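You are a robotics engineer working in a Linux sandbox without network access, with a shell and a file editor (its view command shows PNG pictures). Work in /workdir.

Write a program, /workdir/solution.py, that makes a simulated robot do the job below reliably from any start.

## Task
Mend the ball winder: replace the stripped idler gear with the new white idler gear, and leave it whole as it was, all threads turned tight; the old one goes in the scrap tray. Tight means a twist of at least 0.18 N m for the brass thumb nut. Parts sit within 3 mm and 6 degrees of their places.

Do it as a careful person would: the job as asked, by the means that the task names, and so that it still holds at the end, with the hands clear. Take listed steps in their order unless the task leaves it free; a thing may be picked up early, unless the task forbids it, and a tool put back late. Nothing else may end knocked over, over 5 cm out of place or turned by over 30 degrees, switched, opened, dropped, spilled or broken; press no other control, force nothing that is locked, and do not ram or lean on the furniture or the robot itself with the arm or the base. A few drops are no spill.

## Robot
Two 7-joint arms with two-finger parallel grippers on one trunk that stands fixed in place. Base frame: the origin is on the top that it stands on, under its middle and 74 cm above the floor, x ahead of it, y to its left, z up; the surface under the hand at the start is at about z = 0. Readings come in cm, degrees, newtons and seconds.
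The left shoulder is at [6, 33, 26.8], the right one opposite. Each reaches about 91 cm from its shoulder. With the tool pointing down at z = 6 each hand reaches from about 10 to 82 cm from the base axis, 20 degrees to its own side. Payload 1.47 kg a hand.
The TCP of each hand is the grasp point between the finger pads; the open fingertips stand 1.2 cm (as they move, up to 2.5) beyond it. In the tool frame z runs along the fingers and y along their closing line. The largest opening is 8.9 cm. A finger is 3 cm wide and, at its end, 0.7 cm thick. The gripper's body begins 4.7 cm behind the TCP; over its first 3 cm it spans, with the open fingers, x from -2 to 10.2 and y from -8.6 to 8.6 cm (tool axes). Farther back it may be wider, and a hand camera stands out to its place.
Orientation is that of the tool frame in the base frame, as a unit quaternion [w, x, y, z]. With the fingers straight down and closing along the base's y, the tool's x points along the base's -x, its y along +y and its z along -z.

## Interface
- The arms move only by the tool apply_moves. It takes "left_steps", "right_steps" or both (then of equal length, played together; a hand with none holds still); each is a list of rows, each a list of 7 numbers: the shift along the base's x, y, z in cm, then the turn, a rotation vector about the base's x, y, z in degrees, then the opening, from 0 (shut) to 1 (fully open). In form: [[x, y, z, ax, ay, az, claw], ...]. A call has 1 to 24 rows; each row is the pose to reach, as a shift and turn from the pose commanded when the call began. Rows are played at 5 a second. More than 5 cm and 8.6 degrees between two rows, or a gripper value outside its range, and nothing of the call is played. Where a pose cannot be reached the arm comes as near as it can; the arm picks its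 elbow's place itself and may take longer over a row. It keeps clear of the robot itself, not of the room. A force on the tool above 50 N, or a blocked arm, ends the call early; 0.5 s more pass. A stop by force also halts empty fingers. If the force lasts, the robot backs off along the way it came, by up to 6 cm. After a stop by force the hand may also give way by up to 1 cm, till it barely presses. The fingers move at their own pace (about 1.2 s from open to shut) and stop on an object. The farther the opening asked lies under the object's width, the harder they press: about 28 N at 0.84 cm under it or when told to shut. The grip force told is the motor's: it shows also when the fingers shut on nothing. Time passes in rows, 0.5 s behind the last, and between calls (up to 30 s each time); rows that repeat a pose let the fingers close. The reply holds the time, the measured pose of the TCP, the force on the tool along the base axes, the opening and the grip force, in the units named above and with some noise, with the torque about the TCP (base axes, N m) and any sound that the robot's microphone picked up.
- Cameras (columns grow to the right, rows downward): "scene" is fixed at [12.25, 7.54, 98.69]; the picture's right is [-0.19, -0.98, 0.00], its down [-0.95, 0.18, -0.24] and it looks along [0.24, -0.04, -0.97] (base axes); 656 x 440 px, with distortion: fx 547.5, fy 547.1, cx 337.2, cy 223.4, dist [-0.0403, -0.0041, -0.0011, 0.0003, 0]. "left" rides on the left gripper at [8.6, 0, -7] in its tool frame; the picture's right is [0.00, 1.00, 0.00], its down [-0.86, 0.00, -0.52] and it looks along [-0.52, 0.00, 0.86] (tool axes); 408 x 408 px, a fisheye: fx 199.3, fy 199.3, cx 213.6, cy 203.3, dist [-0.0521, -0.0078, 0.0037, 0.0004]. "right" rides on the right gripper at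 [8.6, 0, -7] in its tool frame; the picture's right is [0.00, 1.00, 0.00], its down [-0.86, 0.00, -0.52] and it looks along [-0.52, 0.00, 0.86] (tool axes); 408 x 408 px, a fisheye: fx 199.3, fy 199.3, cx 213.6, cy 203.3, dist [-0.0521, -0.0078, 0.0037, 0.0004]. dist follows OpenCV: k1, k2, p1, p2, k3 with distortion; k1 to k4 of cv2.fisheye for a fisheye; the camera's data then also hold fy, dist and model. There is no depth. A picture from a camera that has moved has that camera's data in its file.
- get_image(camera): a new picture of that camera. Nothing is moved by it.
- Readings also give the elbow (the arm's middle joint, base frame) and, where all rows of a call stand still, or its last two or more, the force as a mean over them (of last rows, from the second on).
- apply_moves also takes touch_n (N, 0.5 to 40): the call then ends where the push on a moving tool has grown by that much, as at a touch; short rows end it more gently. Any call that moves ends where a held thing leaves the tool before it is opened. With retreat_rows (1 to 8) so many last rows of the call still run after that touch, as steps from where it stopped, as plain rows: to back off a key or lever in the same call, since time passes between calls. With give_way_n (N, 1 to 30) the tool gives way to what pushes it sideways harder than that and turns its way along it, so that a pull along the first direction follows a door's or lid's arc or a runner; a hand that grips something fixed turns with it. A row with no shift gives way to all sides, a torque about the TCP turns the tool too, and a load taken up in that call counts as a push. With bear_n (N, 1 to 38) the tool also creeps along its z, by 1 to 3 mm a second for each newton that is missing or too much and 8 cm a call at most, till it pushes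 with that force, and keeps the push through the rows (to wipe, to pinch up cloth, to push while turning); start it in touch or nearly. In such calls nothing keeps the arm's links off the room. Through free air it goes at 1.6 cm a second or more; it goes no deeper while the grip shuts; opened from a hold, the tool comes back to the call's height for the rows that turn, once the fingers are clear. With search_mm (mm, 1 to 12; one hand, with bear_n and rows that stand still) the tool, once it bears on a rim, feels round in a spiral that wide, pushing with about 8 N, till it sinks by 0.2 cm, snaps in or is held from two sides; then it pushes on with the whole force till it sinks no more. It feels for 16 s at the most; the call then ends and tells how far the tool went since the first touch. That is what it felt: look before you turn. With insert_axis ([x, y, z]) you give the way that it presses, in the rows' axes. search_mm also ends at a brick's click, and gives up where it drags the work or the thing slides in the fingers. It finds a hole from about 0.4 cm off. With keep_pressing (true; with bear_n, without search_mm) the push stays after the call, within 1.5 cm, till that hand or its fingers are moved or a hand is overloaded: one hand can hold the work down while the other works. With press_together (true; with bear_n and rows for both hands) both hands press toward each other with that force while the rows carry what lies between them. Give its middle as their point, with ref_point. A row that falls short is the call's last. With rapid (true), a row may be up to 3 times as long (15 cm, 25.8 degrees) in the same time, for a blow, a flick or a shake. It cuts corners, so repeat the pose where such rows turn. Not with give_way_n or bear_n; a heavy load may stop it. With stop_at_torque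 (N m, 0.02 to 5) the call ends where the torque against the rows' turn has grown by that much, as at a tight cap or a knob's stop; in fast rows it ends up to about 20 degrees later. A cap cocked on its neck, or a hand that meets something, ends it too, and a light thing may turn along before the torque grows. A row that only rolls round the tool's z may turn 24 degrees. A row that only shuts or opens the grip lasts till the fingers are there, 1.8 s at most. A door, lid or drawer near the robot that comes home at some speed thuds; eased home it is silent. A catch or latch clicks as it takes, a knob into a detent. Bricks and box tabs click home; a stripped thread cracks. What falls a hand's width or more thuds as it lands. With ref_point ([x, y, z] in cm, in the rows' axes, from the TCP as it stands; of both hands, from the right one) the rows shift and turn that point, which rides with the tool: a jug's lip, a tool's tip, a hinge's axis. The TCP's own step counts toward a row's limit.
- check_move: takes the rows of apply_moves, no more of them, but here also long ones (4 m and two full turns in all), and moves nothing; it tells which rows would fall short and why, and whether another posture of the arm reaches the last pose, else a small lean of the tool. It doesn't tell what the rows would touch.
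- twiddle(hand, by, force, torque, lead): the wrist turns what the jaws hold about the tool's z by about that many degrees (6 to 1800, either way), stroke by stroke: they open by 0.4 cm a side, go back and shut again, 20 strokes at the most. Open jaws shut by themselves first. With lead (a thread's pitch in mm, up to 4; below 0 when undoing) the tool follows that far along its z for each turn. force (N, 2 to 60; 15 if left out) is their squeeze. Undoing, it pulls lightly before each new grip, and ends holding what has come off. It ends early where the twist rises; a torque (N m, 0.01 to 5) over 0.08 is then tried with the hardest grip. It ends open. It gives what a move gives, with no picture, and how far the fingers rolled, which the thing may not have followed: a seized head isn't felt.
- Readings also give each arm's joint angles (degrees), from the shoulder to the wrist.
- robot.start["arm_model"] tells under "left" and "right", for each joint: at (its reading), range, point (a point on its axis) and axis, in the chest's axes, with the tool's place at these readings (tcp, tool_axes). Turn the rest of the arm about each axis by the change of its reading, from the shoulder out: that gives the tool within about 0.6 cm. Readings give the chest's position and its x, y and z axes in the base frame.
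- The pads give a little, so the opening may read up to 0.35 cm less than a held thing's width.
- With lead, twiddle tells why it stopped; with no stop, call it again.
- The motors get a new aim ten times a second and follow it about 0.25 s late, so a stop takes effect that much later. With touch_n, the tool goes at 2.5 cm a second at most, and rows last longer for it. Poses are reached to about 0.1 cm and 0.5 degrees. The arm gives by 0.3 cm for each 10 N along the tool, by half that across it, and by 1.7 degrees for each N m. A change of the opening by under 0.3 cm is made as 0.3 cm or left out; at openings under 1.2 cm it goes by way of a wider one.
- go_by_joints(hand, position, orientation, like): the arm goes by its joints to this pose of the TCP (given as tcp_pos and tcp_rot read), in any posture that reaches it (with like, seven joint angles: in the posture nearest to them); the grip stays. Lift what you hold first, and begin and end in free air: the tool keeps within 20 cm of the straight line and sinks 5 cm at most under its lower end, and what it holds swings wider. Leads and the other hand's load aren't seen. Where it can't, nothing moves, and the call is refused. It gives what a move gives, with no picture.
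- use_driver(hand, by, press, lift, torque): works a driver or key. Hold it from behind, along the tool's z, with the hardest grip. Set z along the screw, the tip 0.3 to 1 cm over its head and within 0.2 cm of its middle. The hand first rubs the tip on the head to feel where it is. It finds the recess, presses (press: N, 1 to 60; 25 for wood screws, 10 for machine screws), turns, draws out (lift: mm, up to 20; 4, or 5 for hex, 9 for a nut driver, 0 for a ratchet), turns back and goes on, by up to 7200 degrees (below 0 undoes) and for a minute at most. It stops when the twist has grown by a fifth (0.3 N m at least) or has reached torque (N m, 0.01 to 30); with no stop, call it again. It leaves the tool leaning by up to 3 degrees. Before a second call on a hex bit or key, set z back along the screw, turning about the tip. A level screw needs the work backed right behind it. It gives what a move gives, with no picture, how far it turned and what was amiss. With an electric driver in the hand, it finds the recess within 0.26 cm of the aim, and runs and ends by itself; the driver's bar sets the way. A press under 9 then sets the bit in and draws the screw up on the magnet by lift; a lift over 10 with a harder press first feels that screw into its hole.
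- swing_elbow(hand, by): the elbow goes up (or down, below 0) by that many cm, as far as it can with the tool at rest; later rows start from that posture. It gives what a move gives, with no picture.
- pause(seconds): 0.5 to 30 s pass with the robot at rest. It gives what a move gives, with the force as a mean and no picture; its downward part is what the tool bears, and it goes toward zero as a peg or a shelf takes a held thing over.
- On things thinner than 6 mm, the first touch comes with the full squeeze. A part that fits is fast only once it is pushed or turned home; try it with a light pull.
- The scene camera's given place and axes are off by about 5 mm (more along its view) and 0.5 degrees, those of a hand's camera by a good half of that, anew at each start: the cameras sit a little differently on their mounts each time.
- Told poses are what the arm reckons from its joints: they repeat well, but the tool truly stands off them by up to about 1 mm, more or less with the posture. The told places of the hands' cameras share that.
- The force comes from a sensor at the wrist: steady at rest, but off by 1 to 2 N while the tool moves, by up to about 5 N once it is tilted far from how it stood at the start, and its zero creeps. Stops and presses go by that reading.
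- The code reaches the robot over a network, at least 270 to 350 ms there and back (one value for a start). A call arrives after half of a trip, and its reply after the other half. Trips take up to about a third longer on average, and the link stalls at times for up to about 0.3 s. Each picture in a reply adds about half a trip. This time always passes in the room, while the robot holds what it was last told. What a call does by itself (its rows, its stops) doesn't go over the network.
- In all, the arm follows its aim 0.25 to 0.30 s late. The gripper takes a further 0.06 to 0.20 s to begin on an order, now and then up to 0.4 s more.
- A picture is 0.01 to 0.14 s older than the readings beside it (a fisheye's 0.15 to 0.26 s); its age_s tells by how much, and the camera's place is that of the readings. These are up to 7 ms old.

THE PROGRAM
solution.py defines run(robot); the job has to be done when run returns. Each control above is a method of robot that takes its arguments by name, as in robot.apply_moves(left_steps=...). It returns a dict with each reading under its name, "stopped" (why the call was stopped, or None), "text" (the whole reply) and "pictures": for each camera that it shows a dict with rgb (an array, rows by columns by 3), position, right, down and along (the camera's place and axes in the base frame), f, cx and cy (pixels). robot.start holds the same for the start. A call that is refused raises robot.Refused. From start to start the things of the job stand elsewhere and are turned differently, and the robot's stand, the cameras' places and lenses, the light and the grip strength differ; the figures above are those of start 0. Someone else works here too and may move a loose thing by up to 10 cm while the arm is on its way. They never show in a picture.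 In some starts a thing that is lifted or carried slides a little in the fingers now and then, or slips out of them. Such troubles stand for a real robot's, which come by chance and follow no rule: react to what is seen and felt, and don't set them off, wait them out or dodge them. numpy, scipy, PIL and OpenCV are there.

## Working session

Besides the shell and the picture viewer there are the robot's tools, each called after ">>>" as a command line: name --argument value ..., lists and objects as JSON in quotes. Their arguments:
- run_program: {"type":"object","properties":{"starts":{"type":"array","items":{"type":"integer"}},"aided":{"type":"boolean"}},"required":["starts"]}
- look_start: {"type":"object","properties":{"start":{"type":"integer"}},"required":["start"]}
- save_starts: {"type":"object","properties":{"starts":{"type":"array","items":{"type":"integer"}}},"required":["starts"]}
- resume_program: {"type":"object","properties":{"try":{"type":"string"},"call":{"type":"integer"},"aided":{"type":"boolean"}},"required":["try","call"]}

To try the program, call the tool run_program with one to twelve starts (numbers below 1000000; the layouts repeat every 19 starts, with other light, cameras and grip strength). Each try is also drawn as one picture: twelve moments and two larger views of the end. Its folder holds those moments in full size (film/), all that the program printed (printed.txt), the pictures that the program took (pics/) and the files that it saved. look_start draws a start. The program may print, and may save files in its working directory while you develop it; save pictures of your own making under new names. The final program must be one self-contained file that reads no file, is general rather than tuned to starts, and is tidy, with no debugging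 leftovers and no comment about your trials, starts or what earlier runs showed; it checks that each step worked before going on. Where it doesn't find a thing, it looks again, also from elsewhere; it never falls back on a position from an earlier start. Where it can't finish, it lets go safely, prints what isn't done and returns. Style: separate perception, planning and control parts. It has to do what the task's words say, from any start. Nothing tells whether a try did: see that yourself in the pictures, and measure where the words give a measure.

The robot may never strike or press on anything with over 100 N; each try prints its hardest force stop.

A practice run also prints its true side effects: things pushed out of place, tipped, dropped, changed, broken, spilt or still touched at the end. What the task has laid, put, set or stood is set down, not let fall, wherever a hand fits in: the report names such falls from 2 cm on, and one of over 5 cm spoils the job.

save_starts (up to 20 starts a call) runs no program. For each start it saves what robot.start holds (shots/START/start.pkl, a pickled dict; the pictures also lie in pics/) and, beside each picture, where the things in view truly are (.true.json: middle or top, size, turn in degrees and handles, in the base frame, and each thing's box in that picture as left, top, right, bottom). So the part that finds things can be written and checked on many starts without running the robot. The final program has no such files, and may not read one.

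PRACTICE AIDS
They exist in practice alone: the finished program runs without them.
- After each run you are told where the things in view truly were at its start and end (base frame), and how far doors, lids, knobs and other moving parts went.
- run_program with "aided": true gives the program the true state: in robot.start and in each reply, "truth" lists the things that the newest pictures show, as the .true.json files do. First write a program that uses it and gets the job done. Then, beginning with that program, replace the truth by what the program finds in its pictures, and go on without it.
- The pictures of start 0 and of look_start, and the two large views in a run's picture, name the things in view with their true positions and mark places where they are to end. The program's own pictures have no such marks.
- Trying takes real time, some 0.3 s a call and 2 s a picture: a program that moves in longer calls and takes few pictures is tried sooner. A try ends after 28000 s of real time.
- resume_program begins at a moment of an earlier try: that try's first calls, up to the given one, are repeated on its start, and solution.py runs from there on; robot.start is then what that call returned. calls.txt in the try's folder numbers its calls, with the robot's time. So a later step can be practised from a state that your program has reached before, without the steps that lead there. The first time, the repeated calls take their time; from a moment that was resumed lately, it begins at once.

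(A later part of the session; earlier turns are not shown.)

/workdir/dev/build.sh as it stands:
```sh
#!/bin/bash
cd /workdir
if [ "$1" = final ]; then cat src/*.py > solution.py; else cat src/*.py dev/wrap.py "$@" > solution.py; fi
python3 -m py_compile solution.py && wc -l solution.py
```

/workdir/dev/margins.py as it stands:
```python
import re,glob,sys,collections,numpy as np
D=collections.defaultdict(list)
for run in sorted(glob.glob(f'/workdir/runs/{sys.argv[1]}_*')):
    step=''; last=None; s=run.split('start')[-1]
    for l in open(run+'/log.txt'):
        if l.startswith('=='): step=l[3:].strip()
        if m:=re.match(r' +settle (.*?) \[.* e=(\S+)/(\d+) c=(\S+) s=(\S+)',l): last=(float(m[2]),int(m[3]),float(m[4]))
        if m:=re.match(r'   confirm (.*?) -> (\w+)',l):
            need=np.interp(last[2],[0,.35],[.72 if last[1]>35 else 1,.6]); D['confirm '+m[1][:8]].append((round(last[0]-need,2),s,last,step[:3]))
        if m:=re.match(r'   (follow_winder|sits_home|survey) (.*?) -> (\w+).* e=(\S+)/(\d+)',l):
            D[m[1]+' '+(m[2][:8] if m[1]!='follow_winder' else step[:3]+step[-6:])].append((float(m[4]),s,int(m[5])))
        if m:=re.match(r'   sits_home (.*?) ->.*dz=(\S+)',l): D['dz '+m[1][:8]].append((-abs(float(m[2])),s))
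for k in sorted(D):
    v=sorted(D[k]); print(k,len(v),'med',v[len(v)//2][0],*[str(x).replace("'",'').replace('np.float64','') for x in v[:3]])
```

>>> resume_program --try "023_start37" --call 54 --aided true

```text
start 37: the program ran to its end; ended at 407 s after 127 calls; force stops 0; side effects: none; picture: runs/025_start37/film.png
truly, at the start (base frame, cm): drive gear middle [30.5, 11.2, 4.2], turned -90.0 degrees; cone pinion middle [30.5, 2.8, 4.2], turned -90.0 degrees; white idler gear middle [39.3, 0.6, 2.0], turned 171.0 degrees; gear cover middle [30.5, 7.0, 4.6], turned -90.0 degrees; brass thumb nut middle [30.5, 17.2, 6.2], turned -90.0 degrees; brass thumb nut middle [30.5, -3.2, 6.2], turned -90.0 degrees; winder crank middle [29.1, 11.2, 8.1], turned -90.0 degrees; winding cone middle [30.5, 2.8, 10.1], turned -90.0 degrees; stripped idler gear middle [30.5, 6.0, 3.7], turned -90.0 degrees; scrap tray top [29.9, -19.4, 1.3], turned 165.0 degrees; scrap tray middle [29.9, -19.4, 1.9], turned 165.0 degrees; ball winder base middle [30.5, 7.0, 4.0], turned -90.0 degrees; brown project board middle [33.5, 7.0, 0.5], turned -90.0 degrees; winder leaflet middle [62.8, 8.2, 13.3], turned -90.0 degrees
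truly, at the end (base frame, cm): drive gear middle [30.5, 11.2, 4.2], turned -90.0 degrees; white idler gear middle [39.3, 0.6, 2.0], turned 171.0 degrees; gear cover middle [30.5, 7.0, 4.6], turned -90.0 degrees; brass thumb nut middle [30.5, 17.2, 6.2], turned -90.0 degrees; brass thumb nut middle [30.5, -3.2, 6.2], turned -90.0 degrees; winder crank middle [29.1, 11.2, 8.1], turned -90.0 degrees; winding cone middle [30.5, 2.8, 10.1], turned -136.0 degrees; stripped idler gear middle [30.5, 6.0, 3.7], turned -90.0 degrees; scrap tray top [29.9, -19.4, 1.3], turned 165.0 degrees; yellow jumper middle [31.2, 68.6, 2.8], its own corners (two of the hem, then the upper outer ends) [[40.8, 67.3, 1.0], [22.7, 59.6, 0.8], [26.6, 67.0, 0.8], [30.7, 74.1, 0.9]], the middle of its top edge [32.6, 61.8, 0.6], 20% lying open; canvas basket middle [31.0, 68.4, 3.5], turned -90.0 degrees
While stand: the hand cannot reach its aim
time 406.8 calls 127
```

```bash
cd /workdir && python3 dev/t1.py | tail -5; dev/build.sh && cp solution.py tmp/solution_026.py
```

```text
14 0.5 rrr [ 35.5 -28. ] [ 2.8 -0.6] [0.6, 0.6] gear [8.8 2.1] [(11, -6), (-9, 4), (0, 16), (-1, -16), (-11, -18)] [90, 0, 90, 90, 90, 90, 90] False 4+1s
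15 0.6 rrr [ 35.5 -33. ] [3.2 0.6] [0.2, 0.0] gear [  6.7 -17.2] [(-10, -14), (-8, 14), (0, 16), (12, -31), (11, 0)] [90, 0, 90, 90, 90, 90, 90] False 3+0s
16 0.5 lll [35.5 12. ] [2.8 0. ] [0.3, 0.1] gear [  6.7 -16.5] [(-10, -14), (-9, 4), (0, 16), (0, -19), (11, 0)] [-90, 0, -90, -90, -90, -90, -90] False 3+0s
17 0.5 lll [35.5 12. ] [ 2.4 -0.3] [0.6, 0.6] gear [  8.2 -20.6] [(-11, -4), (-9, 8), (0, 16), (0, -16), (11, 0)] [-90, 0, -90, -90, -90, -90, -90] False 3+0s
18 0.5 lll [30.5  7. ] [4.4 0.6] [0.6, 0.7] gear [ 8.8 -6.4] [(-9, -16), (4, 19), (-10, 9), (3, -16), (11, 10)] [-90, 0, -90, -90, -90, -90, 0] False 3+0s
2306 solution.py
```

>>> run_program --starts '[40,41,42,43,44,45,46,47,48,49,50,51]'

```text
start 40: the program ran to its end; ended at 918 s after 460 calls; force stops 0; side effects: none; picture: runs/026_start40/film.png
truly, at the start (base frame, cm): drive gear middle [35.5, 16.2, 4.2], turned -90.0 degrees; cone pinion middle [35.5, 7.8, 4.2], turned -90.0 degrees; white idler gear middle [36.9, -9.0, 2.0], turned 178.0 degrees; gear cover middle [35.5, 12.0, 4.6], turned -90.0 degrees; brass thumb nut middle [35.5, 22.2, 6.2], turned -90.0 degrees; brass thumb nut middle [35.5, 1.8, 6.2], turned -90.0 degrees; winder crank middle [34.1, 16.2, 8.1], turned -90.0 degrees; winding cone middle [35.5, 7.8, 10.1], turned -90.0 degrees; stripped idler gear middle [35.5, 11.0, 3.7], turned -90.0 degrees; scrap tray top [44.5, -18.0, 1.3], turned -90.0 degrees; scrap tray middle [44.5, -18.0, 1.9], turned -90.0 degrees; ball winder base middle [35.5, 12.0, 4.0], turned -90.0 degrees; brown project board middle [38.5, 12.0, 0.5], turned -90.0 degrees; winder leaflet middle [67.5, 12.0, 13.3], turned -90.0 degrees
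truly, at the end (base frame, cm): drive gear middle [35.5, 16.3, 4.2], turned -90.0 degrees; cone pinion middle [35.6, 7.9, 4.2], turned -90.0 degrees; white idler gear middle [35.5, 11.1, 3.7], turned 179.0 degrees; gear cover middle [35.5, 12.1, 4.6], turned -89.0 degrees; brass thumb nut middle [35.5, 22.3, 6.2], turned 72.0 degrees; brass thumb nut middle [35.6, 1.9, 6.2], turned 77.0 degrees; winder crank middle [34.1, 16.3, 8.1], turned -91.0 degrees; winding cone middle [35.6, 7.9, 10.1], turned -90.0 degrees; stripped idler gear middle [44.4, -17.8, 2.4], turned -90.0 degrees; scrap tray top [44.5, -18.0, 1.3], turned -90.0 degrees; yellow jumper middle [36.2, 73.6, 2.8], its own corners (two of the hem, then the upper outer ends) [[45.8, 72.3, 1.0], [27.7, 64.6, 0.8], [31.6, 72.0, 0.8], [35.7, 79.1, 0.9]], the middle of its top edge [37.6, 66.8, 0.6], 20% lying open; canvas basket middle [36.0, 73.4, 3.5], turned -90.0 degrees
The winder is mended.
time 918.3 calls 460

start 41: the program ran to its end; ended at 893 s after 453 calls; force stops 0; side effects: none; picture: runs/026_start41/film.png
truly, at the start (base frame, cm): drive gear middle [35.5, -18.8, 4.2], turned -90.0 degrees; cone pinion middle [35.5, -27.2, 4.2], turned -90.0 degrees; white idler gear middle [45.3, -29.1, 2.0], turned 121.0 degrees; gear cover middle [35.5, -23.0, 4.6], turned -90.0 degrees; brass thumb nut middle [35.5, -12.8, 6.2], turned -90.0 degrees; brass thumb nut middle [35.5, -33.2, 6.2], turned -90.0 degrees; winder crank middle [34.1, -18.8, 8.1], turned -90.0 degrees; winding cone middle [35.5, -27.2, 10.1], turned -90.0 degrees; stripped idler gear middle [35.5, -24.0, 3.7], turned -90.0 degrees; scrap tray top [40.8, -46.0, 1.3], turned 176.0 degrees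; ball winder base middle [35.5, -23.0, 4.0], turned -90.0 degrees; brown project board middle [38.5, -23.0, 0.5], turned -90.0 degrees; scrap tray middle [40.8, -46.0, 1.9], turned 176.0 degrees; winder leaflet middle [68.4, -25.4, 13.3], turned -90.0 degrees
truly, at the end (base frame, cm): drive gear middle [35.4, -18.7, 4.2], turned -90.0 degrees; cone pinion middle [35.4, -27.1, 4.2], turned -90.0 degrees; white idler gear middle [35.3, -23.9, 3.7], turned 121.0 degrees; gear cover middle [35.3, -22.9, 4.6], turned -90.0 degrees; brass thumb nut middle [35.4, -12.7, 6.2], turned 87.0 degrees; brass thumb nut middle [35.3, -33.1, 6.2], turned 64.0 degrees; winder crank middle [34.0, -18.7, 8.1], turned -89.0 degrees; winding cone middle [35.4, -27.1, 10.1], turned -90.0 degrees; stripped idler gear middle [41.1, -46.1, 2.4], turned -90.0 degrees; scrap tray top [40.8, -46.0, 1.3], turned 176.0 degrees; scrap tray middle [40.8, -46.0, 1.9], turned 176.0 degrees; yellow jumper middle [36.2, 38.6, 2.8], its own corners (two of the hem, then the upper outer ends) [[45.9, 37.3, 1.0], [27.7, 29.6, 0.8], [31.6, 37.0, 0.8], [35.7, 44.1, 0.9]], the middle of its top edge [37.7, 31.8, 0.6], 20% lying open; canvas basket middle [36.0, 38.4, 3.5], turned -90.0 degrees; ball winder base middle [35.4, -22.9, 4.0], turned -90.0 degrees
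The winder is mended.
time 893.2 calls 453

start 42: the program ran to its end; ended at 905 s after 445 calls; force stops 0; side effects: none; picture: runs/026_start42/film.png
truly, at the start (base frame, cm): drive gear middle [35.5, -23.8, 4.2], turned -90.0 degrees; cone pinion middle [35.5, -32.2, 4.2], turned -90.0 degrees; white idler gear middle [42.4, -43.6, 2.0], turned -24.0 degrees; gear cover middle [35.5, -28.0, 4.6], turned -90.0 degrees; brass thumb nut middle [35.5, -17.8, 6.2], turned -90.0 degrees; brass thumb nut middle [35.5, -38.2, 6.2], turned -90.0 degrees; winder crank middle [34.1, -23.8, 8.1], turned -90.0 degrees; winding cone middle [35.5, -32.2, 10.1], turned -90.0 degrees; stripped idler gear middle [35.5, -29.0, 3.7], turned -90.0 degrees; scrap tray top [44.5, -58.0, 1.3], turned -90.0 degrees; ball winder base middle [35.5, -28.0, 4.0], turned -90.0 degrees; brown project board middle [38.5, -28.0, 0.5], turned -90.0 degrees; scrap tray middle [44.5, -58.0, 1.9], turned -90.0 degrees; winder leaflet middle [67.5, -28.0, 13.3], turned -90.0 degrees
truly, at the end (base frame, cm): drive gear middle [35.5, -23.8, 4.2], turned -90.0 degrees; cone pinion middle [35.5, -32.2, 4.2], turned -90.0 degrees; white idler gear middle [35.5, -29.0, 3.7], turned -25.0 degrees; gear cover middle [35.4, -28.0, 4.6], turned -90.0 degrees; brass thumb nut middle [35.5, -17.8, 6.2], turned 92.0 degrees; brass thumb nut middle [35.5, -38.2, 6.2], turned 85.0 degrees; winder crank middle [34.1, -23.8, 8.1], turned -90.0 degrees; winding cone middle [35.5, -32.2, 10.1], turned -91.0 degrees; stripped idler gear middle [44.5, -58.2, 2.4], turned -90.0 degrees; scrap tray top [44.5, -58.0, 1.3], turned -90.0 degrees; scrap tray middle [44.5, -58.0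, 1.9], turned -90.0 degrees; yellow jumper middle [36.2, 33.6, 2.8], its own corners (two of the hem, then the upper outer ends) [[45.9, 32.3, 1.0], [27.7, 24.6, 0.8], [31.6, 32.0, 0.8], [35.7, 39.0, 0.9]], the middle of its top edge [37.7, 26.8, 0.6], 20% lying open; canvas basket middle [36.0, 33.4, 3.5], turned -90.0 degrees; ball winder base middle [35.5, -28.0, 4.0], turned -90.0 degrees; brown project board middle [38.5, -28.0, 0.5], turned -90.0 degrees
The winder is mended.
time 905.2 calls 445

start 43: the program ran to its end; ended at 1098 s after 539 calls; force stops 0; side effects: none; picture: runs/026_start43/film.png
truly, at the start (base frame, cm): drive gear middle [35.5, 16.2, 4.2], turned -90.0 degrees; cone pinion middle [35.5, 7.8, 4.2], turned -90.0 degrees; white idler gear middle [45.3, 9.0, 2.0], turned -95.0 degrees; gear cover middle [35.5, 12.0, 4.6], turned -90.0 degrees; brass thumb nut middle [35.5, 22.2, 6.2], turned -90.0 degrees; brass thumb nut middle [35.5, 1.8, 6.2], turned -90.0 degrees; winder crank middle [34.1, 16.2, 8.1], turned -90.0 degrees; winding cone middle [35.5, 7.8, 10.1], turned -90.0 degrees; stripped idler gear middle [35.5, 11.0, 3.7], turned -90.0 degrees; scrap tray top [44.5, -18.0, 1.3], turned -90.0 degrees; ball winder base middle [35.5, 12.0, 4.0], turned -90.0 degrees; brown project board middle [38.5, 12.0, 0.5], turned -90.0 degrees; scrap tray middle [44.5, -18.0, 1.9], turned -90.0 degrees; winder leaflet middle [68.0, 7.1, 13.3], turned -90.0 degrees
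truly, at the end (base frame, cm): drive gear middle [35.4, 16.3, 4.2], turned -90.0 degrees; cone pinion middle [35.5, 7.9, 4.2], turned -90.0 degrees; white idler gear middle [35.4, 11.1, 3.7], turned -93.0 degrees; gear cover middle [35.5, 12.1, 4.6], turned -89.0 degrees; brass thumb nut middle [35.4, 22.3, 6.2], turned 94.0 degrees; brass thumb nut middle [35.5, 1.9, 6.2], turned 72.0 degrees; winder crank middle [34.0, 16.3, 8.1], turned -90.0 degrees; winding cone middle [35.5, 7.9, 10.1], turned 12.0 degrees; stripped idler gear middle [44.5, -17.9, 2.4], turned -90.0 degrees; scrap tray top [44.5, -18.0, 1.3], turned -90.0 degrees; yellow jumper middle [36.2, 73.6, 2.8], its own corners (two of the hem, then the upper outer ends) [[45.9, 72.3, 1.0], [27.7, 64.6, 0.8], [31.6, 72.0, 0.8], [35.7, 79.0, 0.9]], the middle of its top edge [37.7, 66.8, 0.6], 20% lying open; canvas basket middle [36.0, 73.4, 3.5], turned -90.0 degrees
While fitting the cone: the cone is not where it stood
The winder is mended.
time 1098.0 calls 539

start 44: the program ran to its end; ended at 890 s after 454 calls; force stops 0; side effects: none; picture: runs/026_start44/film.png
truly, at the start (base frame, cm): drive gear middle [35.5, 16.2, 4.2], turned -90.0 degrees; cone pinion middle [35.5, 7.8, 4.2], turned -90.0 degrees; white idler gear middle [39.5, -8.0, 2.0], turned 179.0 degrees; gear cover middle [35.5, 12.0, 4.6], turned -90.0 degrees; brass thumb nut middle [35.5, 22.2, 6.2], turned -90.0 degrees; brass thumb nut middle [35.5, 1.8, 6.2], turned -90.0 degrees; winder crank middle [34.1, 16.2, 8.1], turned -90.0 degrees; winding cone middle [35.5, 7.8, 10.1], turned -90.0 degrees; stripped idler gear middle [35.5, 11.0, 3.7], turned -90.0 degrees; scrap tray top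 [44.5, -18.0, 1.3], turned -90.0 degrees; ball winder base middle [35.5, 12.0, 4.0], turned -90.0 degrees; brown project board middle [38.5, 12.0, 0.5], turned -90.0 degrees; scrap tray middle [44.5, -18.0, 1.9], turned -90.0 degrees; winder leaflet middle [67.9, 8.6, 13.3], turned -90.0 degrees
truly, at the end (base frame, cm): drive gear middle [35.3, 16.3, 4.2], turned -89.0 degrees; cone pinion middle [35.4, 7.9, 4.2], turned -89.0 degrees; white idler gear middle [35.3, 11.1, 3.7], turned -180.0 degrees; gear cover middle [35.3, 12.1, 4.6], turned -89.0 degrees; brass thumb nut middle [35.2, 22.3, 6.2], turned 87.0 degrees; brass thumb nut middle [35.5, 1.9, 6.2], turned 71.0 degrees; winder crank middle [33.9, 16.2, 8.1], turned -88.0 degrees; winding cone middle [35.4, 7.9, 10.1], turned -93.0 degrees; stripped idler gear middle [44.4, -17.9, 2.4], turned -90.0 degrees; scrap tray top [44.5, -18.0, 1.3], turned -90.0 degrees; yellow jumper middle [36.2, 73.6, 2.8], its own corners (two of the hem, then the upper outer ends) [[45.9, 72.3, 1.0], [27.7, 64.6, 0.8], [31.6, 72.0, 0.8], [35.7, 79.0, 0.9]], the middle of its top edge [37.7, 66.8, 0.6], 20% lying open; canvas basket middle [36.0, 73.4, 3.5], turned -90.0 degrees
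The winder is mended.
time 890.1 calls 454

start 45: the program ran to its end; ended at 919 s after 452 calls; force stops 0; side effects: none; picture: runs/026_start45/film.png
truly, at the start (base frame, cm): drive gear middle [35.5, 16.2, 4.2], turned -90.0 degrees; cone pinion middle [35.5, 7.8, 4.2], turned -90.0 degrees; white idler gear middle [44.2, 8.1, 2.0], turned 53.0 degrees; gear cover middle [35.5, 12.0, 4.6], turned -90.0 degrees; brass thumb nut middle [35.5, 22.2, 6.2], turned -90.0 degrees; brass thumb nut middle [35.5, 1.8, 6.2], turned -90.0 degrees; winder crank middle [34.1, 16.2, 8.1], turned -90.0 degrees; winding cone middle [35.5, 7.8, 10.1], turned -90.0 degrees; stripped idler gear middle [35.5, 11.0, 3.7], turned -90.0 degrees; scrap tray top [44.5, -18.0, 1.3], turned -90.0 degrees; scrap tray middle [44.5, -18.0, 1.9], turned -90.0 degrees; ball winder base middle [35.5, 12.0, 4.0], turned -90.0 degrees; brown project board middle [38.5, 12.0, 0.5], turned -90.0 degrees; winder leaflet middle [67.5, 12.0, 13.3], turned -90.0 degrees
truly, at the end (base frame, cm): drive gear middle [35.4, 16.2, 4.2], turned -90.0 degrees; cone pinion middle [35.5, 7.8, 4.2], turned -90.0 degrees; white idler gear middle [35.4, 11.0, 3.7], turned -38.0 degrees; gear cover middle [35.3, 12.0, 4.6], turned -90.0 degrees; brass thumb nut middle [35.4, 22.2, 6.2], turned 88.0 degrees; brass thumb nut middle [35.5, 1.8, 6.2], turned 79.0 degrees; winder crank middle [34.0, 16.1, 8.1], turned -89.0 degrees; winding cone middle [35.5, 7.8, 10.1], turned -90.0 degrees; stripped idler gear middle [44.5, -18.0, 2.4], turned -89.0 degrees; scrap tray top [44.5, -18.0, 1.3], turned -90.0 degrees; yellow jumper middle [36.2, 73.6, 2.8], its own corners (two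 of the hem, then the upper outer ends) [[45.9, 72.3, 1.0], [27.7, 64.6, 0.8], [31.6, 72.0, 0.8], [35.7, 79.0, 0.9]], the middle of its top edge [37.7, 66.8, 0.6], 20% lying open; canvas basket middle [36.0, 73.4, 3.5], turned -90.0 degrees
The winder is mended.
time 919.2 calls 452

start 46: the program ran to its end; ended at 929 s after 465 calls; force stops 0; side effects: none; picture: runs/026_start46/film.png
truly, at the start (base frame, cm): drive gear middle [35.5, 16.2, 4.2], turned -90.0 degrees; cone pinion middle [35.5, 7.8, 4.2], turned -90.0 degrees; white idler gear middle [37.7, -8.0, 2.0], turned 141.0 degrees; gear cover middle [35.5, 12.0, 4.6], turned -90.0 degrees; brass thumb nut middle [35.5, 22.2, 6.2], turned -90.0 degrees; brass thumb nut middle [35.5, 1.8, 6.2], turned -90.0 degrees; winder crank middle [34.1, 16.2, 8.1], turned -90.0 degrees; winding cone middle [35.5, 7.8, 10.1], turned -90.0 degrees; stripped idler gear middle [35.5, 11.0, 3.7], turned -90.0 degrees; scrap tray top [44.5, -18.0, 1.3], turned -90.0 degrees; ball winder base middle [35.5, 12.0, 4.0], turned -90.0 degrees; brown project board middle [38.5, 12.0, 0.5], turned -90.0 degrees; scrap tray middle [44.5, -18.0, 1.9], turned -90.0 degrees; winder leaflet middle [67.5, 12.0, 13.3], turned -90.0 degrees
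truly, at the end (base frame, cm): drive gear middle [35.4, 16.1, 4.2], turned -90.0 degrees; cone pinion middle [35.4, 7.7, 4.2], turned -90.0 degrees; gear cover middle [35.4, 11.9, 4.6], turned -90.0 degrees; brass thumb nut middle [35.4, 22.1, 6.2], turned 57.0 degrees; brass thumb nut middle [35.4, 1.7, 6.2], turned 69.0 degrees; winder crank middle [34.0, 16.1, 8.1], turned -90.0 degrees; winding cone middle [35.4, 7.7, 10.1], turned -89.0 degrees; stripped idler gear middle [44.5, -17.9, 2.4], turned -90.0 degrees; scrap tray top [44.5, -18.0, 1.3], turned -90.0 degrees; yellow jumper middle [36.2, 73.6, 2.8], its own corners (two of the hem, then the upper outer ends) [[45.9, 72.3, 1.0], [27.7, 64.6, 0.8], [31.6, 72.0, 0.8], [35.7, 79.0, 0.9]], the middle of its top edge [37.7, 66.8, 0.6], 20% lying open; canvas basket middle [36.0, 73.4, 3.5], turned -90.0 degrees
The winder is mended.
time 928.9 calls 465

start 47: the program ran to its end; ended at 882 s after 454 calls; force stops 0; side effects: none; picture: runs/026_start47/film.png
truly, at the start (base frame, cm): drive gear middle [30.5, -28.8, 4.2], turned -90.0 degrees; cone pinion middle [30.5, -37.2, 4.2], turned -90.0 degrees; white idler gear middle [34.7, -49.5, 2.0], turned -71.0 degrees; gear cover middle [30.5, -33.0, 4.6], turned -90.0 degrees; brass thumb nut middle [30.5, -22.8, 6.2], turned -90.0 degrees; brass thumb nut middle [30.5, -43.2, 6.2], turned -90.0 degrees; winder crank middle [29.1, -28.8, 8.1], turned -90.0 degrees; winding cone middle [30.5, -37.2, 10.1], turned -90.0 degrees; stripped idler gear middle [30.5, -34.0, 3.7], turned -90.0 degrees; scrap tray top [32.4, -61.2, 1.3], turned -18.0 degrees; scrap tray middle [32.4, -61.2, 1.9], turned -18.0 degrees; ball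 winder base middle [30.5, -33.0, 4.0], turned -90.0 degrees; brown project board middle [33.5, -33.0, 0.5], turned -90.0 degrees; winder leaflet middle [62.5, -33.0, 13.3], turned -90.0 degrees; yellow jumper middle [31.2, 28.6, 2.8], its own corners (two of the hem, then the upper outer ends) [[40.9, 27.3, 1.0], [22.7, 19.6, 0.8], [26.6, 27.0, 0.8], [30.7, 34.0, 0.9]], the middle of its top edge [32.7, 21.8, 0.6], 20% lying open; canvas basket middle [31.0, 28.4, 3.5], turned -90.0 degrees
truly, at the end (base frame, cm): drive gear middle [30.3, -28.7, 4.2], turned -90.0 degrees; cone pinion middle [30.3, -37.1, 4.2], turned -90.0 degrees; white idler gear middle [30.3, -33.9, 3.7], turned -72.0 degrees; gear cover middle [30.2, -32.9, 4.6], turned -90.0 degrees; brass thumb nut middle [30.3, -22.7, 6.2], turned -27.0 degrees; brass thumb nut middle [30.3, -43.1, 6.2], turned 76.0 degrees; winder crank middle [28.9, -28.7, 8.1], turned -90.0 degrees; winding cone middle [30.3, -37.1, 10.1], turned -90.0 degrees; stripped idler gear middle [32.2, -61.3, 2.4], turned -120.0 degrees; scrap tray top [32.4, -61.2, 1.3], turned -18.0 degrees; scrap tray middle [32.4, -61.2, 1.9], turned -18.0 degrees; ball winder base middle [30.3, -32.9, 4.0], turned -90.0 degrees; brown project board middle [33.5, -32.9, 0.5], turned -90.0 degrees; yellow jumper middle [31.2, 28.6, 2.8], its own corners (two of the hem, then the upper outer ends) [[40.9, 27.3, 1.0], [22.7, 19.6, 0.8], [26.6, 27.0, 0.8], [30.7, 34.0, 0.9]], the middle of its top edge [32.7, 21.8, 0.6], 20% lying open; canvas basket middle [31.0, 28.4, 3.5], turned -90.0 degrees
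The winder is mended.
time 882.3 calls 454

start 48: the program ran to its end; ended at 1107 s after 530 calls; force stops 0; side effects: none; picture: runs/026_start48/film.png
truly, at the start (base frame, cm): drive gear middle [30.5, -28.8, 4.2], turned -90.0 degrees; cone pinion middle [30.5, -37.2, 4.2], turned -90.0 degrees; white idler gear middle [38.3, -50.7, 2.0], turned 88.0 degrees; gear cover middle [30.5, -33.0, 4.6], turned -90.0 degrees; brass thumb nut middle [30.5, -22.8, 6.2], turned -90.0 degrees; brass thumb nut middle [30.5, -43.2, 6.2], turned -90.0 degrees; winder crank middle [29.1, -28.8, 8.1], turned -90.0 degrees; winding cone middle [30.5, -37.2, 10.1], turned -90.0 degrees; stripped idler gear middle [30.5, -34.0, 3.7], turned -90.0 degrees; scrap tray top [39.5, -63.0, 1.3], turned -90.0 degrees; ball winder base middle [30.5, -33.0, 4.0], turned -90.0 degrees; brown project board middle [33.5, -33.0, 0.5], turned -90.0 degrees; winder leaflet middle [62.6, -32.3, 13.3], turned -90.0 degrees; scrap tray middle [39.5, -63.0, 1.9], turned -90.0 degrees; canvas basket middle [31.0, 28.4, 3.5], turned -90.0 degrees; yellow jumper middle [31.2, 28.6, 2.8], its own corners (two of the hem, then the upper outer ends) [[40.9, 27.3, 1.0], [22.7, 19.6, 0.8], [26.6, 27.0, 0.8], [30.7, 34.0, 0.9]], the middle of its top edge [32.7, 21.8, 0.6], 20% lying open
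truly, at the end (base frame, cm): drive gear middle [31.1, -28.8, 4.2], turned -90.0 degrees; cone pinion middle [31.0, -37.2, 4.2], turned -91.0 degrees; white idler gear middle [31.0, -34.0, 3.7], turned 88.0 degrees; gear cover middle [31.0, -32.9, 4.6], turned -90.0 degrees; brass thumb nut middle [31.1, -22.8, 6.2], turned 91.0 degrees; brass thumb nut middle [31.0, -43.2, 6.2], turned 73.0 degrees; winder crank middle [29.7, -28.8, 8.1], turned -90.0 degrees; winding cone middle [31.0, -37.2, 10.1], turned -90.0 degrees; stripped idler gear middle [39.4, -63.2, 2.4], turned -90.0 degrees; scrap tray top [39.5, -63.0, 1.3], turned -90.0 degrees; scrap tray middle [39.5, -63.0, 1.9], turned -90.0 degrees; ball winder base middle [31.0, -33.0, 4.0], turned -90.0 degrees; brown project board middle [33.5, -33.0, 0.5], turned -90.0 degrees; yellow jumper middle [31.2, 28.6, 2.8], its own corners (two of the hem, then the upper outer ends) [[40.9, 27.3, 1.0], [22.7, 19.6, 0.8], [26.6, 27.0, 0.8], [30.7, 34.0, 0.9]], the middle of its top edge [32.7, 21.8, 0.6], 20% lying open; canvas basket middle [31.0, 28.4, 3.5], turned -90.0 degrees
While fitting the crank: the crank slipped out of the fingers
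While fitting the crank: the fingers do not get round the crank
The winder is mended.
time 1106.4 calls 530

start 49: the program ran to its end; ended at 1040 s after 503 calls; force stops 0; side effects: none; picture: runs/026_start49/film.png
truly, at the start (base frame, cm): drive gear middle [35.5, 16.2, 4.2], turned -90.0 degrees; white idler gear middle [41.3, -6.3, 2.0], turned -77.0 degrees; gear cover middle [35.5, 12.0, 4.6], turned -90.0 degrees; brass thumb nut middle [35.5, 22.2, 6.2], turned -90.0 degrees; brass thumb nut middle [35.5, 1.8, 6.2], turned -90.0 degrees; winder crank middle [34.1, 16.2, 8.1], turned -90.0 degrees; winding cone middle [35.5, 7.8, 10.1], turned -90.0 degrees; stripped idler gear middle [35.5, 11.0, 3.7], turned -90.0 degrees; scrap tray top [44.5, -18.0, 1.3], turned -90.0 degrees; ball winder base middle [35.5, 12.0, 4.0], turned -90.0 degrees; scrap tray middle [44.5, -18.0, 1.9], turned -90.0 degrees; brown project board middle [38.5, 12.0, 0.5], turned -90.0 degrees; winder leaflet middle [67.5, 12.0, 13.3], turned -90.0 degrees
truly, at the end (base frame, cm): drive gear middle [35.5, 16.2, 4.2], turned -90.0 degrees; cone pinion middle [35.5, 7.8, 4.2], turned -90.0 degrees; white idler gear middle [35.4, 11.0, 3.7], turned 17.0 degrees; gear cover middle [35.4, 12.1, 4.6], turned -90.0 degrees; brass thumb nut middle [35.4, 22.2, 6.2], turned 83.0 degrees; brass thumb nut middle [35.5, 1.8, 6.2], turned 87.0 degrees; winder crank middle [34.1, 16.2, 8.1], turned -89.0 degrees; winding cone middle [35.5, 7.8, 10.1], turned -90.0 degrees; stripped idler gear middle [44.5, -17.7, 2.4], turned -90.0 degrees; scrap tray top [44.5, -18.0, 1.3], turned -90.0 degrees; yellow jumper middle [36.2, 73.6, 2.8], its own corners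 (two of the hem, then the upper outer ends) [[45.9, 72.3, 1.0], [27.7, 64.6, 0.8], [31.6, 72.0, 0.8], [35.7, 79.0, 0.9]], the middle of its top edge [37.7, 66.8, 0.6], 20% lying open; canvas basket middle [36.0, 73.4, 3.5], turned -90.0 degrees
While fitting the white gear: there is no room for the fingers at the white gear
The winder is mended.
time 1039.6 calls 503

start 50: the program ran to its end; ended at 879 s after 446 calls; force stops 0; side effects: none; picture: runs/026_start50/film.png
truly, at the start (base frame, cm): drive gear middle [35.5, -23.8, 4.2], turned -90.0 degrees; cone pinion middle [35.5, -32.2, 4.2], turned -90.0 degrees; white idler gear middle [33.1, -45.5, 2.0], turned 71.0 degrees; gear cover middle [35.5, -28.0, 4.6], turned -90.0 degrees; brass thumb nut middle [35.5, -17.8, 6.2], turned -90.0 degrees; brass thumb nut middle [35.5, -38.2, 6.2], turned -90.0 degrees; winder crank middle [34.1, -23.8, 8.1], turned -90.0 degrees; winding cone middle [35.5, -32.2, 10.1], turned -90.0 degrees; stripped idler gear middle [35.5, -29.0, 3.7], turned -90.0 degrees; scrap tray top [44.5, -58.0, 1.3], turned -90.0 degrees; ball winder base middle [35.5, -28.0, 4.0], turned -90.0 degrees; scrap tray middle [44.5, -58.0, 1.9], turned -90.0 degrees; brown project board middle [38.5, -28.0, 0.5], turned -90.0 degrees; winder leaflet middle [68.1, -28.9, 13.3], turned -89.0 degrees
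truly, at the end (base frame, cm): drive gear middle [35.6, -23.7, 4.2], turned -90.0 degrees; cone pinion middle [35.6, -32.0, 4.2], turned -90.0 degrees; white idler gear middle [35.6, -28.9, 3.7], turned 73.0 degrees; gear cover middle [35.6, -27.9, 4.6], turned -90.0 degrees; brass thumb nut middle [35.6, -17.6, 6.2], turned 96.0 degrees; brass thumb nut middle [35.6, -38.0, 6.2], turned 87.0 degrees; winder crank middle [34.2, -23.6, 8.1], turned -90.0 degrees; winding cone middle [35.6, -32.0, 10.1], turned -90.0 degrees; stripped idler gear middle [44.5, -58.3, 2.4], turned -80.0 degrees; scrap tray top [44.5, -58.0, 1.3], turned -90.0 degrees; scrap tray middle [44.5, -58.0, 1.9], turned -90.0 degrees; yellow jumper middle [36.2, 33.6, 2.8], its own corners (two of the hem, then the upper outer ends) [[45.9, 32.3, 1.0], [27.7, 24.6, 0.8], [31.6, 32.0, 0.8], [35.7, 39.0, 0.9]], the middle of its top edge [37.7, 26.8, 0.6], 20% lying open; canvas basket middle [36.0, 33.4, 3.5], turned -90.0 degrees; ball winder base middle [35.6, -27.8, 4.0], turned -90.0 degrees; brown project board middle [38.5, -27.9, 0.5], turned -90.0 degrees
The winder is mended.
time 878.5 calls 446

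start 51: the program ran to its end; ended at 892 s after 446 calls; force stops 0; side effects: none; picture: runs/026_start51/film.png
truly, at the start (base frame, cm): drive gear middle [35.5, -18.8, 4.2], turned -90.0 degrees; cone pinion middle [35.5, -27.2, 4.2], turned -90.0 degrees; white idler gear middle [44.0, -32.2, 2.0], turned 31.0 degrees; gear cover middle [35.5, -23.0, 4.6], turned -90.0 degrees; brass thumb nut middle [35.5, -12.8, 6.2], turned -90.0 degrees; brass thumb nut middle [35.5, -33.2, 6.2], turned -90.0 degrees; winder crank middle [34.1, -18.8, 8.1], turned -90.0 degrees; winding cone middle [35.5, -27.2, 10.1], turned -90.0 degrees; stripped idler gear middle [35.5, -24.0, 3.7], turned -90.0 degrees; scrap tray top [44.5, -53.0, 1.3], turned -90.0 degrees; winder leaflet middle [68.1, -18.6, 13.3], turned -90.0 degrees; ball winder base middle [35.5, -23.0, 4.0], turned -90.0 degrees; brown project board middle [38.5, -23.0, 0.5], turned -90.0 degrees; scrap tray middle [44.5, -53.0, 1.9], turned -90.0 degrees
truly, at the end (base frame, cm): drive gear middle [35.3, -18.7, 4.2], turned -90.0 degrees; cone pinion middle [35.3, -27.1, 4.2], turned -90.0 degrees; white idler gear middle [35.3, -23.9, 3.7], turned 105.0 degrees; gear cover middle [35.3, -22.9, 4.6], turned -91.0 degrees; brass thumb nut middle [35.4, -12.7, 6.2], turned 102.0 degrees; brass thumb nut middle [35.2, -33.1, 6.2], turned 118.0 degrees; winder crank middle [34.0, -18.7, 8.1], turned -91.0 degrees; winding cone middle [35.3, -27.1, 10.1], turned -90.0 degrees; stripped idler gear middle [44.5, -53.3, 2.4], turned -90.0 degrees; scrap tray top [44.5, -53.0, 1.3], turned -90.0 degrees; yellow jumper middle [36.2, 38.6, 2.8], its own corners (two of the hem,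 then the upper outer ends) [[45.9, 37.3, 1.0], [27.7, 29.6, 0.8], [31.6, 37.0, 0.8], [35.7, 44.0, 0.9]], the middle of its top edge [37.7, 31.8, 0.6], 20% lying open; scrap tray middle [44.5, -53.0, 1.9], turned -90.0 degrees; canvas basket middle [36.0, 38.4, 3.5], turned -90.0 degrees; ball winder base middle [35.3, -22.9, 4.0], turned -90.0 degrees
The winder is mended.
time 891.9 calls 446
```

```bash
cd /workdir && ls && wc -l src/*.py && python3 dev/margins.py 026 | head -60
```

```text
__pycache__
dev
pics
runs
shots
solution.py
src
start0
tmp
  132 src/00_head.py
  134 src/10_shapes.py
  118 src/15_parts.py
  120 src/20_view.py
  111 src/25_fit.py
   82 src/30_find.py
  119 src/32_fallen.py
  239 src/35_scene.py
  157 src/50_plan.py
  227 src/55_planner.py
  125 src/60_arm.py
  327 src/65_hand.py
  147 src/68_fitter.py
  189 src/70_job.py
 2227 total
confirm cone 49 med 0.3 ((-0.51), 43, (0.2, 205, 0.02), fit) ((0.12), 44, (0.74, 175, 0.3), fit) ((0.13), 40, (0.73, 176, 0.76), fit)
confirm cover 50 med 0.25 ((-0.09), 41, (0.51, 370, 0.62), fit) ((0.09), 40, (0.81, 317, 0.0), fit) ((0.11), 40, (0.81, 293, 0.05), fit)
confirm crank 52 med 0.16 ((-0.67), 42, (0.05, 134, 0.0), fit) ((-0.01), 42, (0.59, 105, 0.89), fit) ((0.03), 41, (0.63, 114, 0.78), fit)
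confirm nut by t 96 med 0.32 ((0.23), 41, (0.83, 74, 0.91), fit) ((0.23), 41, (0.83, 75, 0.88), tak) ((0.23), 41, (0.83, 75, 0.93), fit)
confirm scrap tr 36 med 0.22 ((0.1), 51, (0.82, 118, 0.01), scr) ((0.12), 45, (0.72, 116, 0.34), scr) ((0.13), 44, (0.76, 118, 0.25), scr)
confirm stripped 24 med 0.22 ((0.12), 40, (0.72, 137, 0.8), scr) ((0.15), 44, (0.75, 136, 0.86), scr) ((0.15), 49, (0.75, 136, 0.83), che)
confirm white ge 39 med 0.16 ((-0.62), 49, (0.1, 136, 0.0), fit) ((-0.48), 49, (0.24, 119, 0.0), fit) ((-0.03), 43, (0.68, 128, 0.04), fit)
dz cone 12 med -0.02 (-0.07, 48) (-0.05, 42) (-0.03, 44)
dz cover 12 med -0.02 (-0.1, 49) (-0.06, 47) (-0.04, 44)
dz crank 12 med -0.01 (-0.07, 41) (-0.05, 51) (-0.03, 47)
dz nut by t 24 med -0.04 (-0.16, 45) (-0.14, 44) (-0.11, 45)
dz white ge 12 med -0.06 (-0.11, 40) (-0.09, 41) (-0.09, 49)
follow_winder fit cover 36 med 0.7 (0.46, 40, 694) (0.48, 40, 687) (0.61, 44, 700)
follow_winder fit crank 72 med 0.78 (0.66, 40, 610) (0.7, 40, 911) (0.7, 41, 1032)
follow_winder fite cone 72 med 0.8 (0.6, 49, 750) (0.64, 46, 566) (0.64, 49, 706)
follow_winder fite gear 36 med 0.78 (0.74, 44, 437) (0.75, 41, 464) (0.75, 45, 417)
follow_winder scrd gear 24 med 0.78 (0.68, 41, 596) (0.69, 47, 622) (0.72, 43, 496)
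follow_winder tak cover 24 med 0.74 (0.58, 41, 993) (0.62, 44, 960) (0.63, 40, 944)
follow_winder tak crank 48 med 0.77 (0.66, 40, 744) (0.69, 42, 819) (0.7, 41, 1051)
follow_winder take cone 48 med 0.83 (0.72, 41, 651) (0.73, 40, 644) (0.73, 40, 994)
sits_home cone 12 med 0.92 (0.83, 41, 205) (0.89, 40, 205) (0.9, 43, 204)
sits_home cover 12 med 0.81 (0.74, 51, 343) (0.75, 42, 335) (0.77, 47, 343)
sits_home crank 12 med 0.78 (0.74, 41, 136) (0.75, 50, 130) (0.76, 42, 130)
sits_home nut by t 24 med 0.94 (0.84, 42, 74) (0.85, 40, 74) (0.86, 44, 74)
sits_home white ge 12 med 0.79 (0.66, 41, 126) (0.73, 40, 120) (0.73, 48, 126)
survey winder 13 med 0.81 (0.55, 40, 2293) (0.79, 40, 2878) (0.8, 43, 2863)
```

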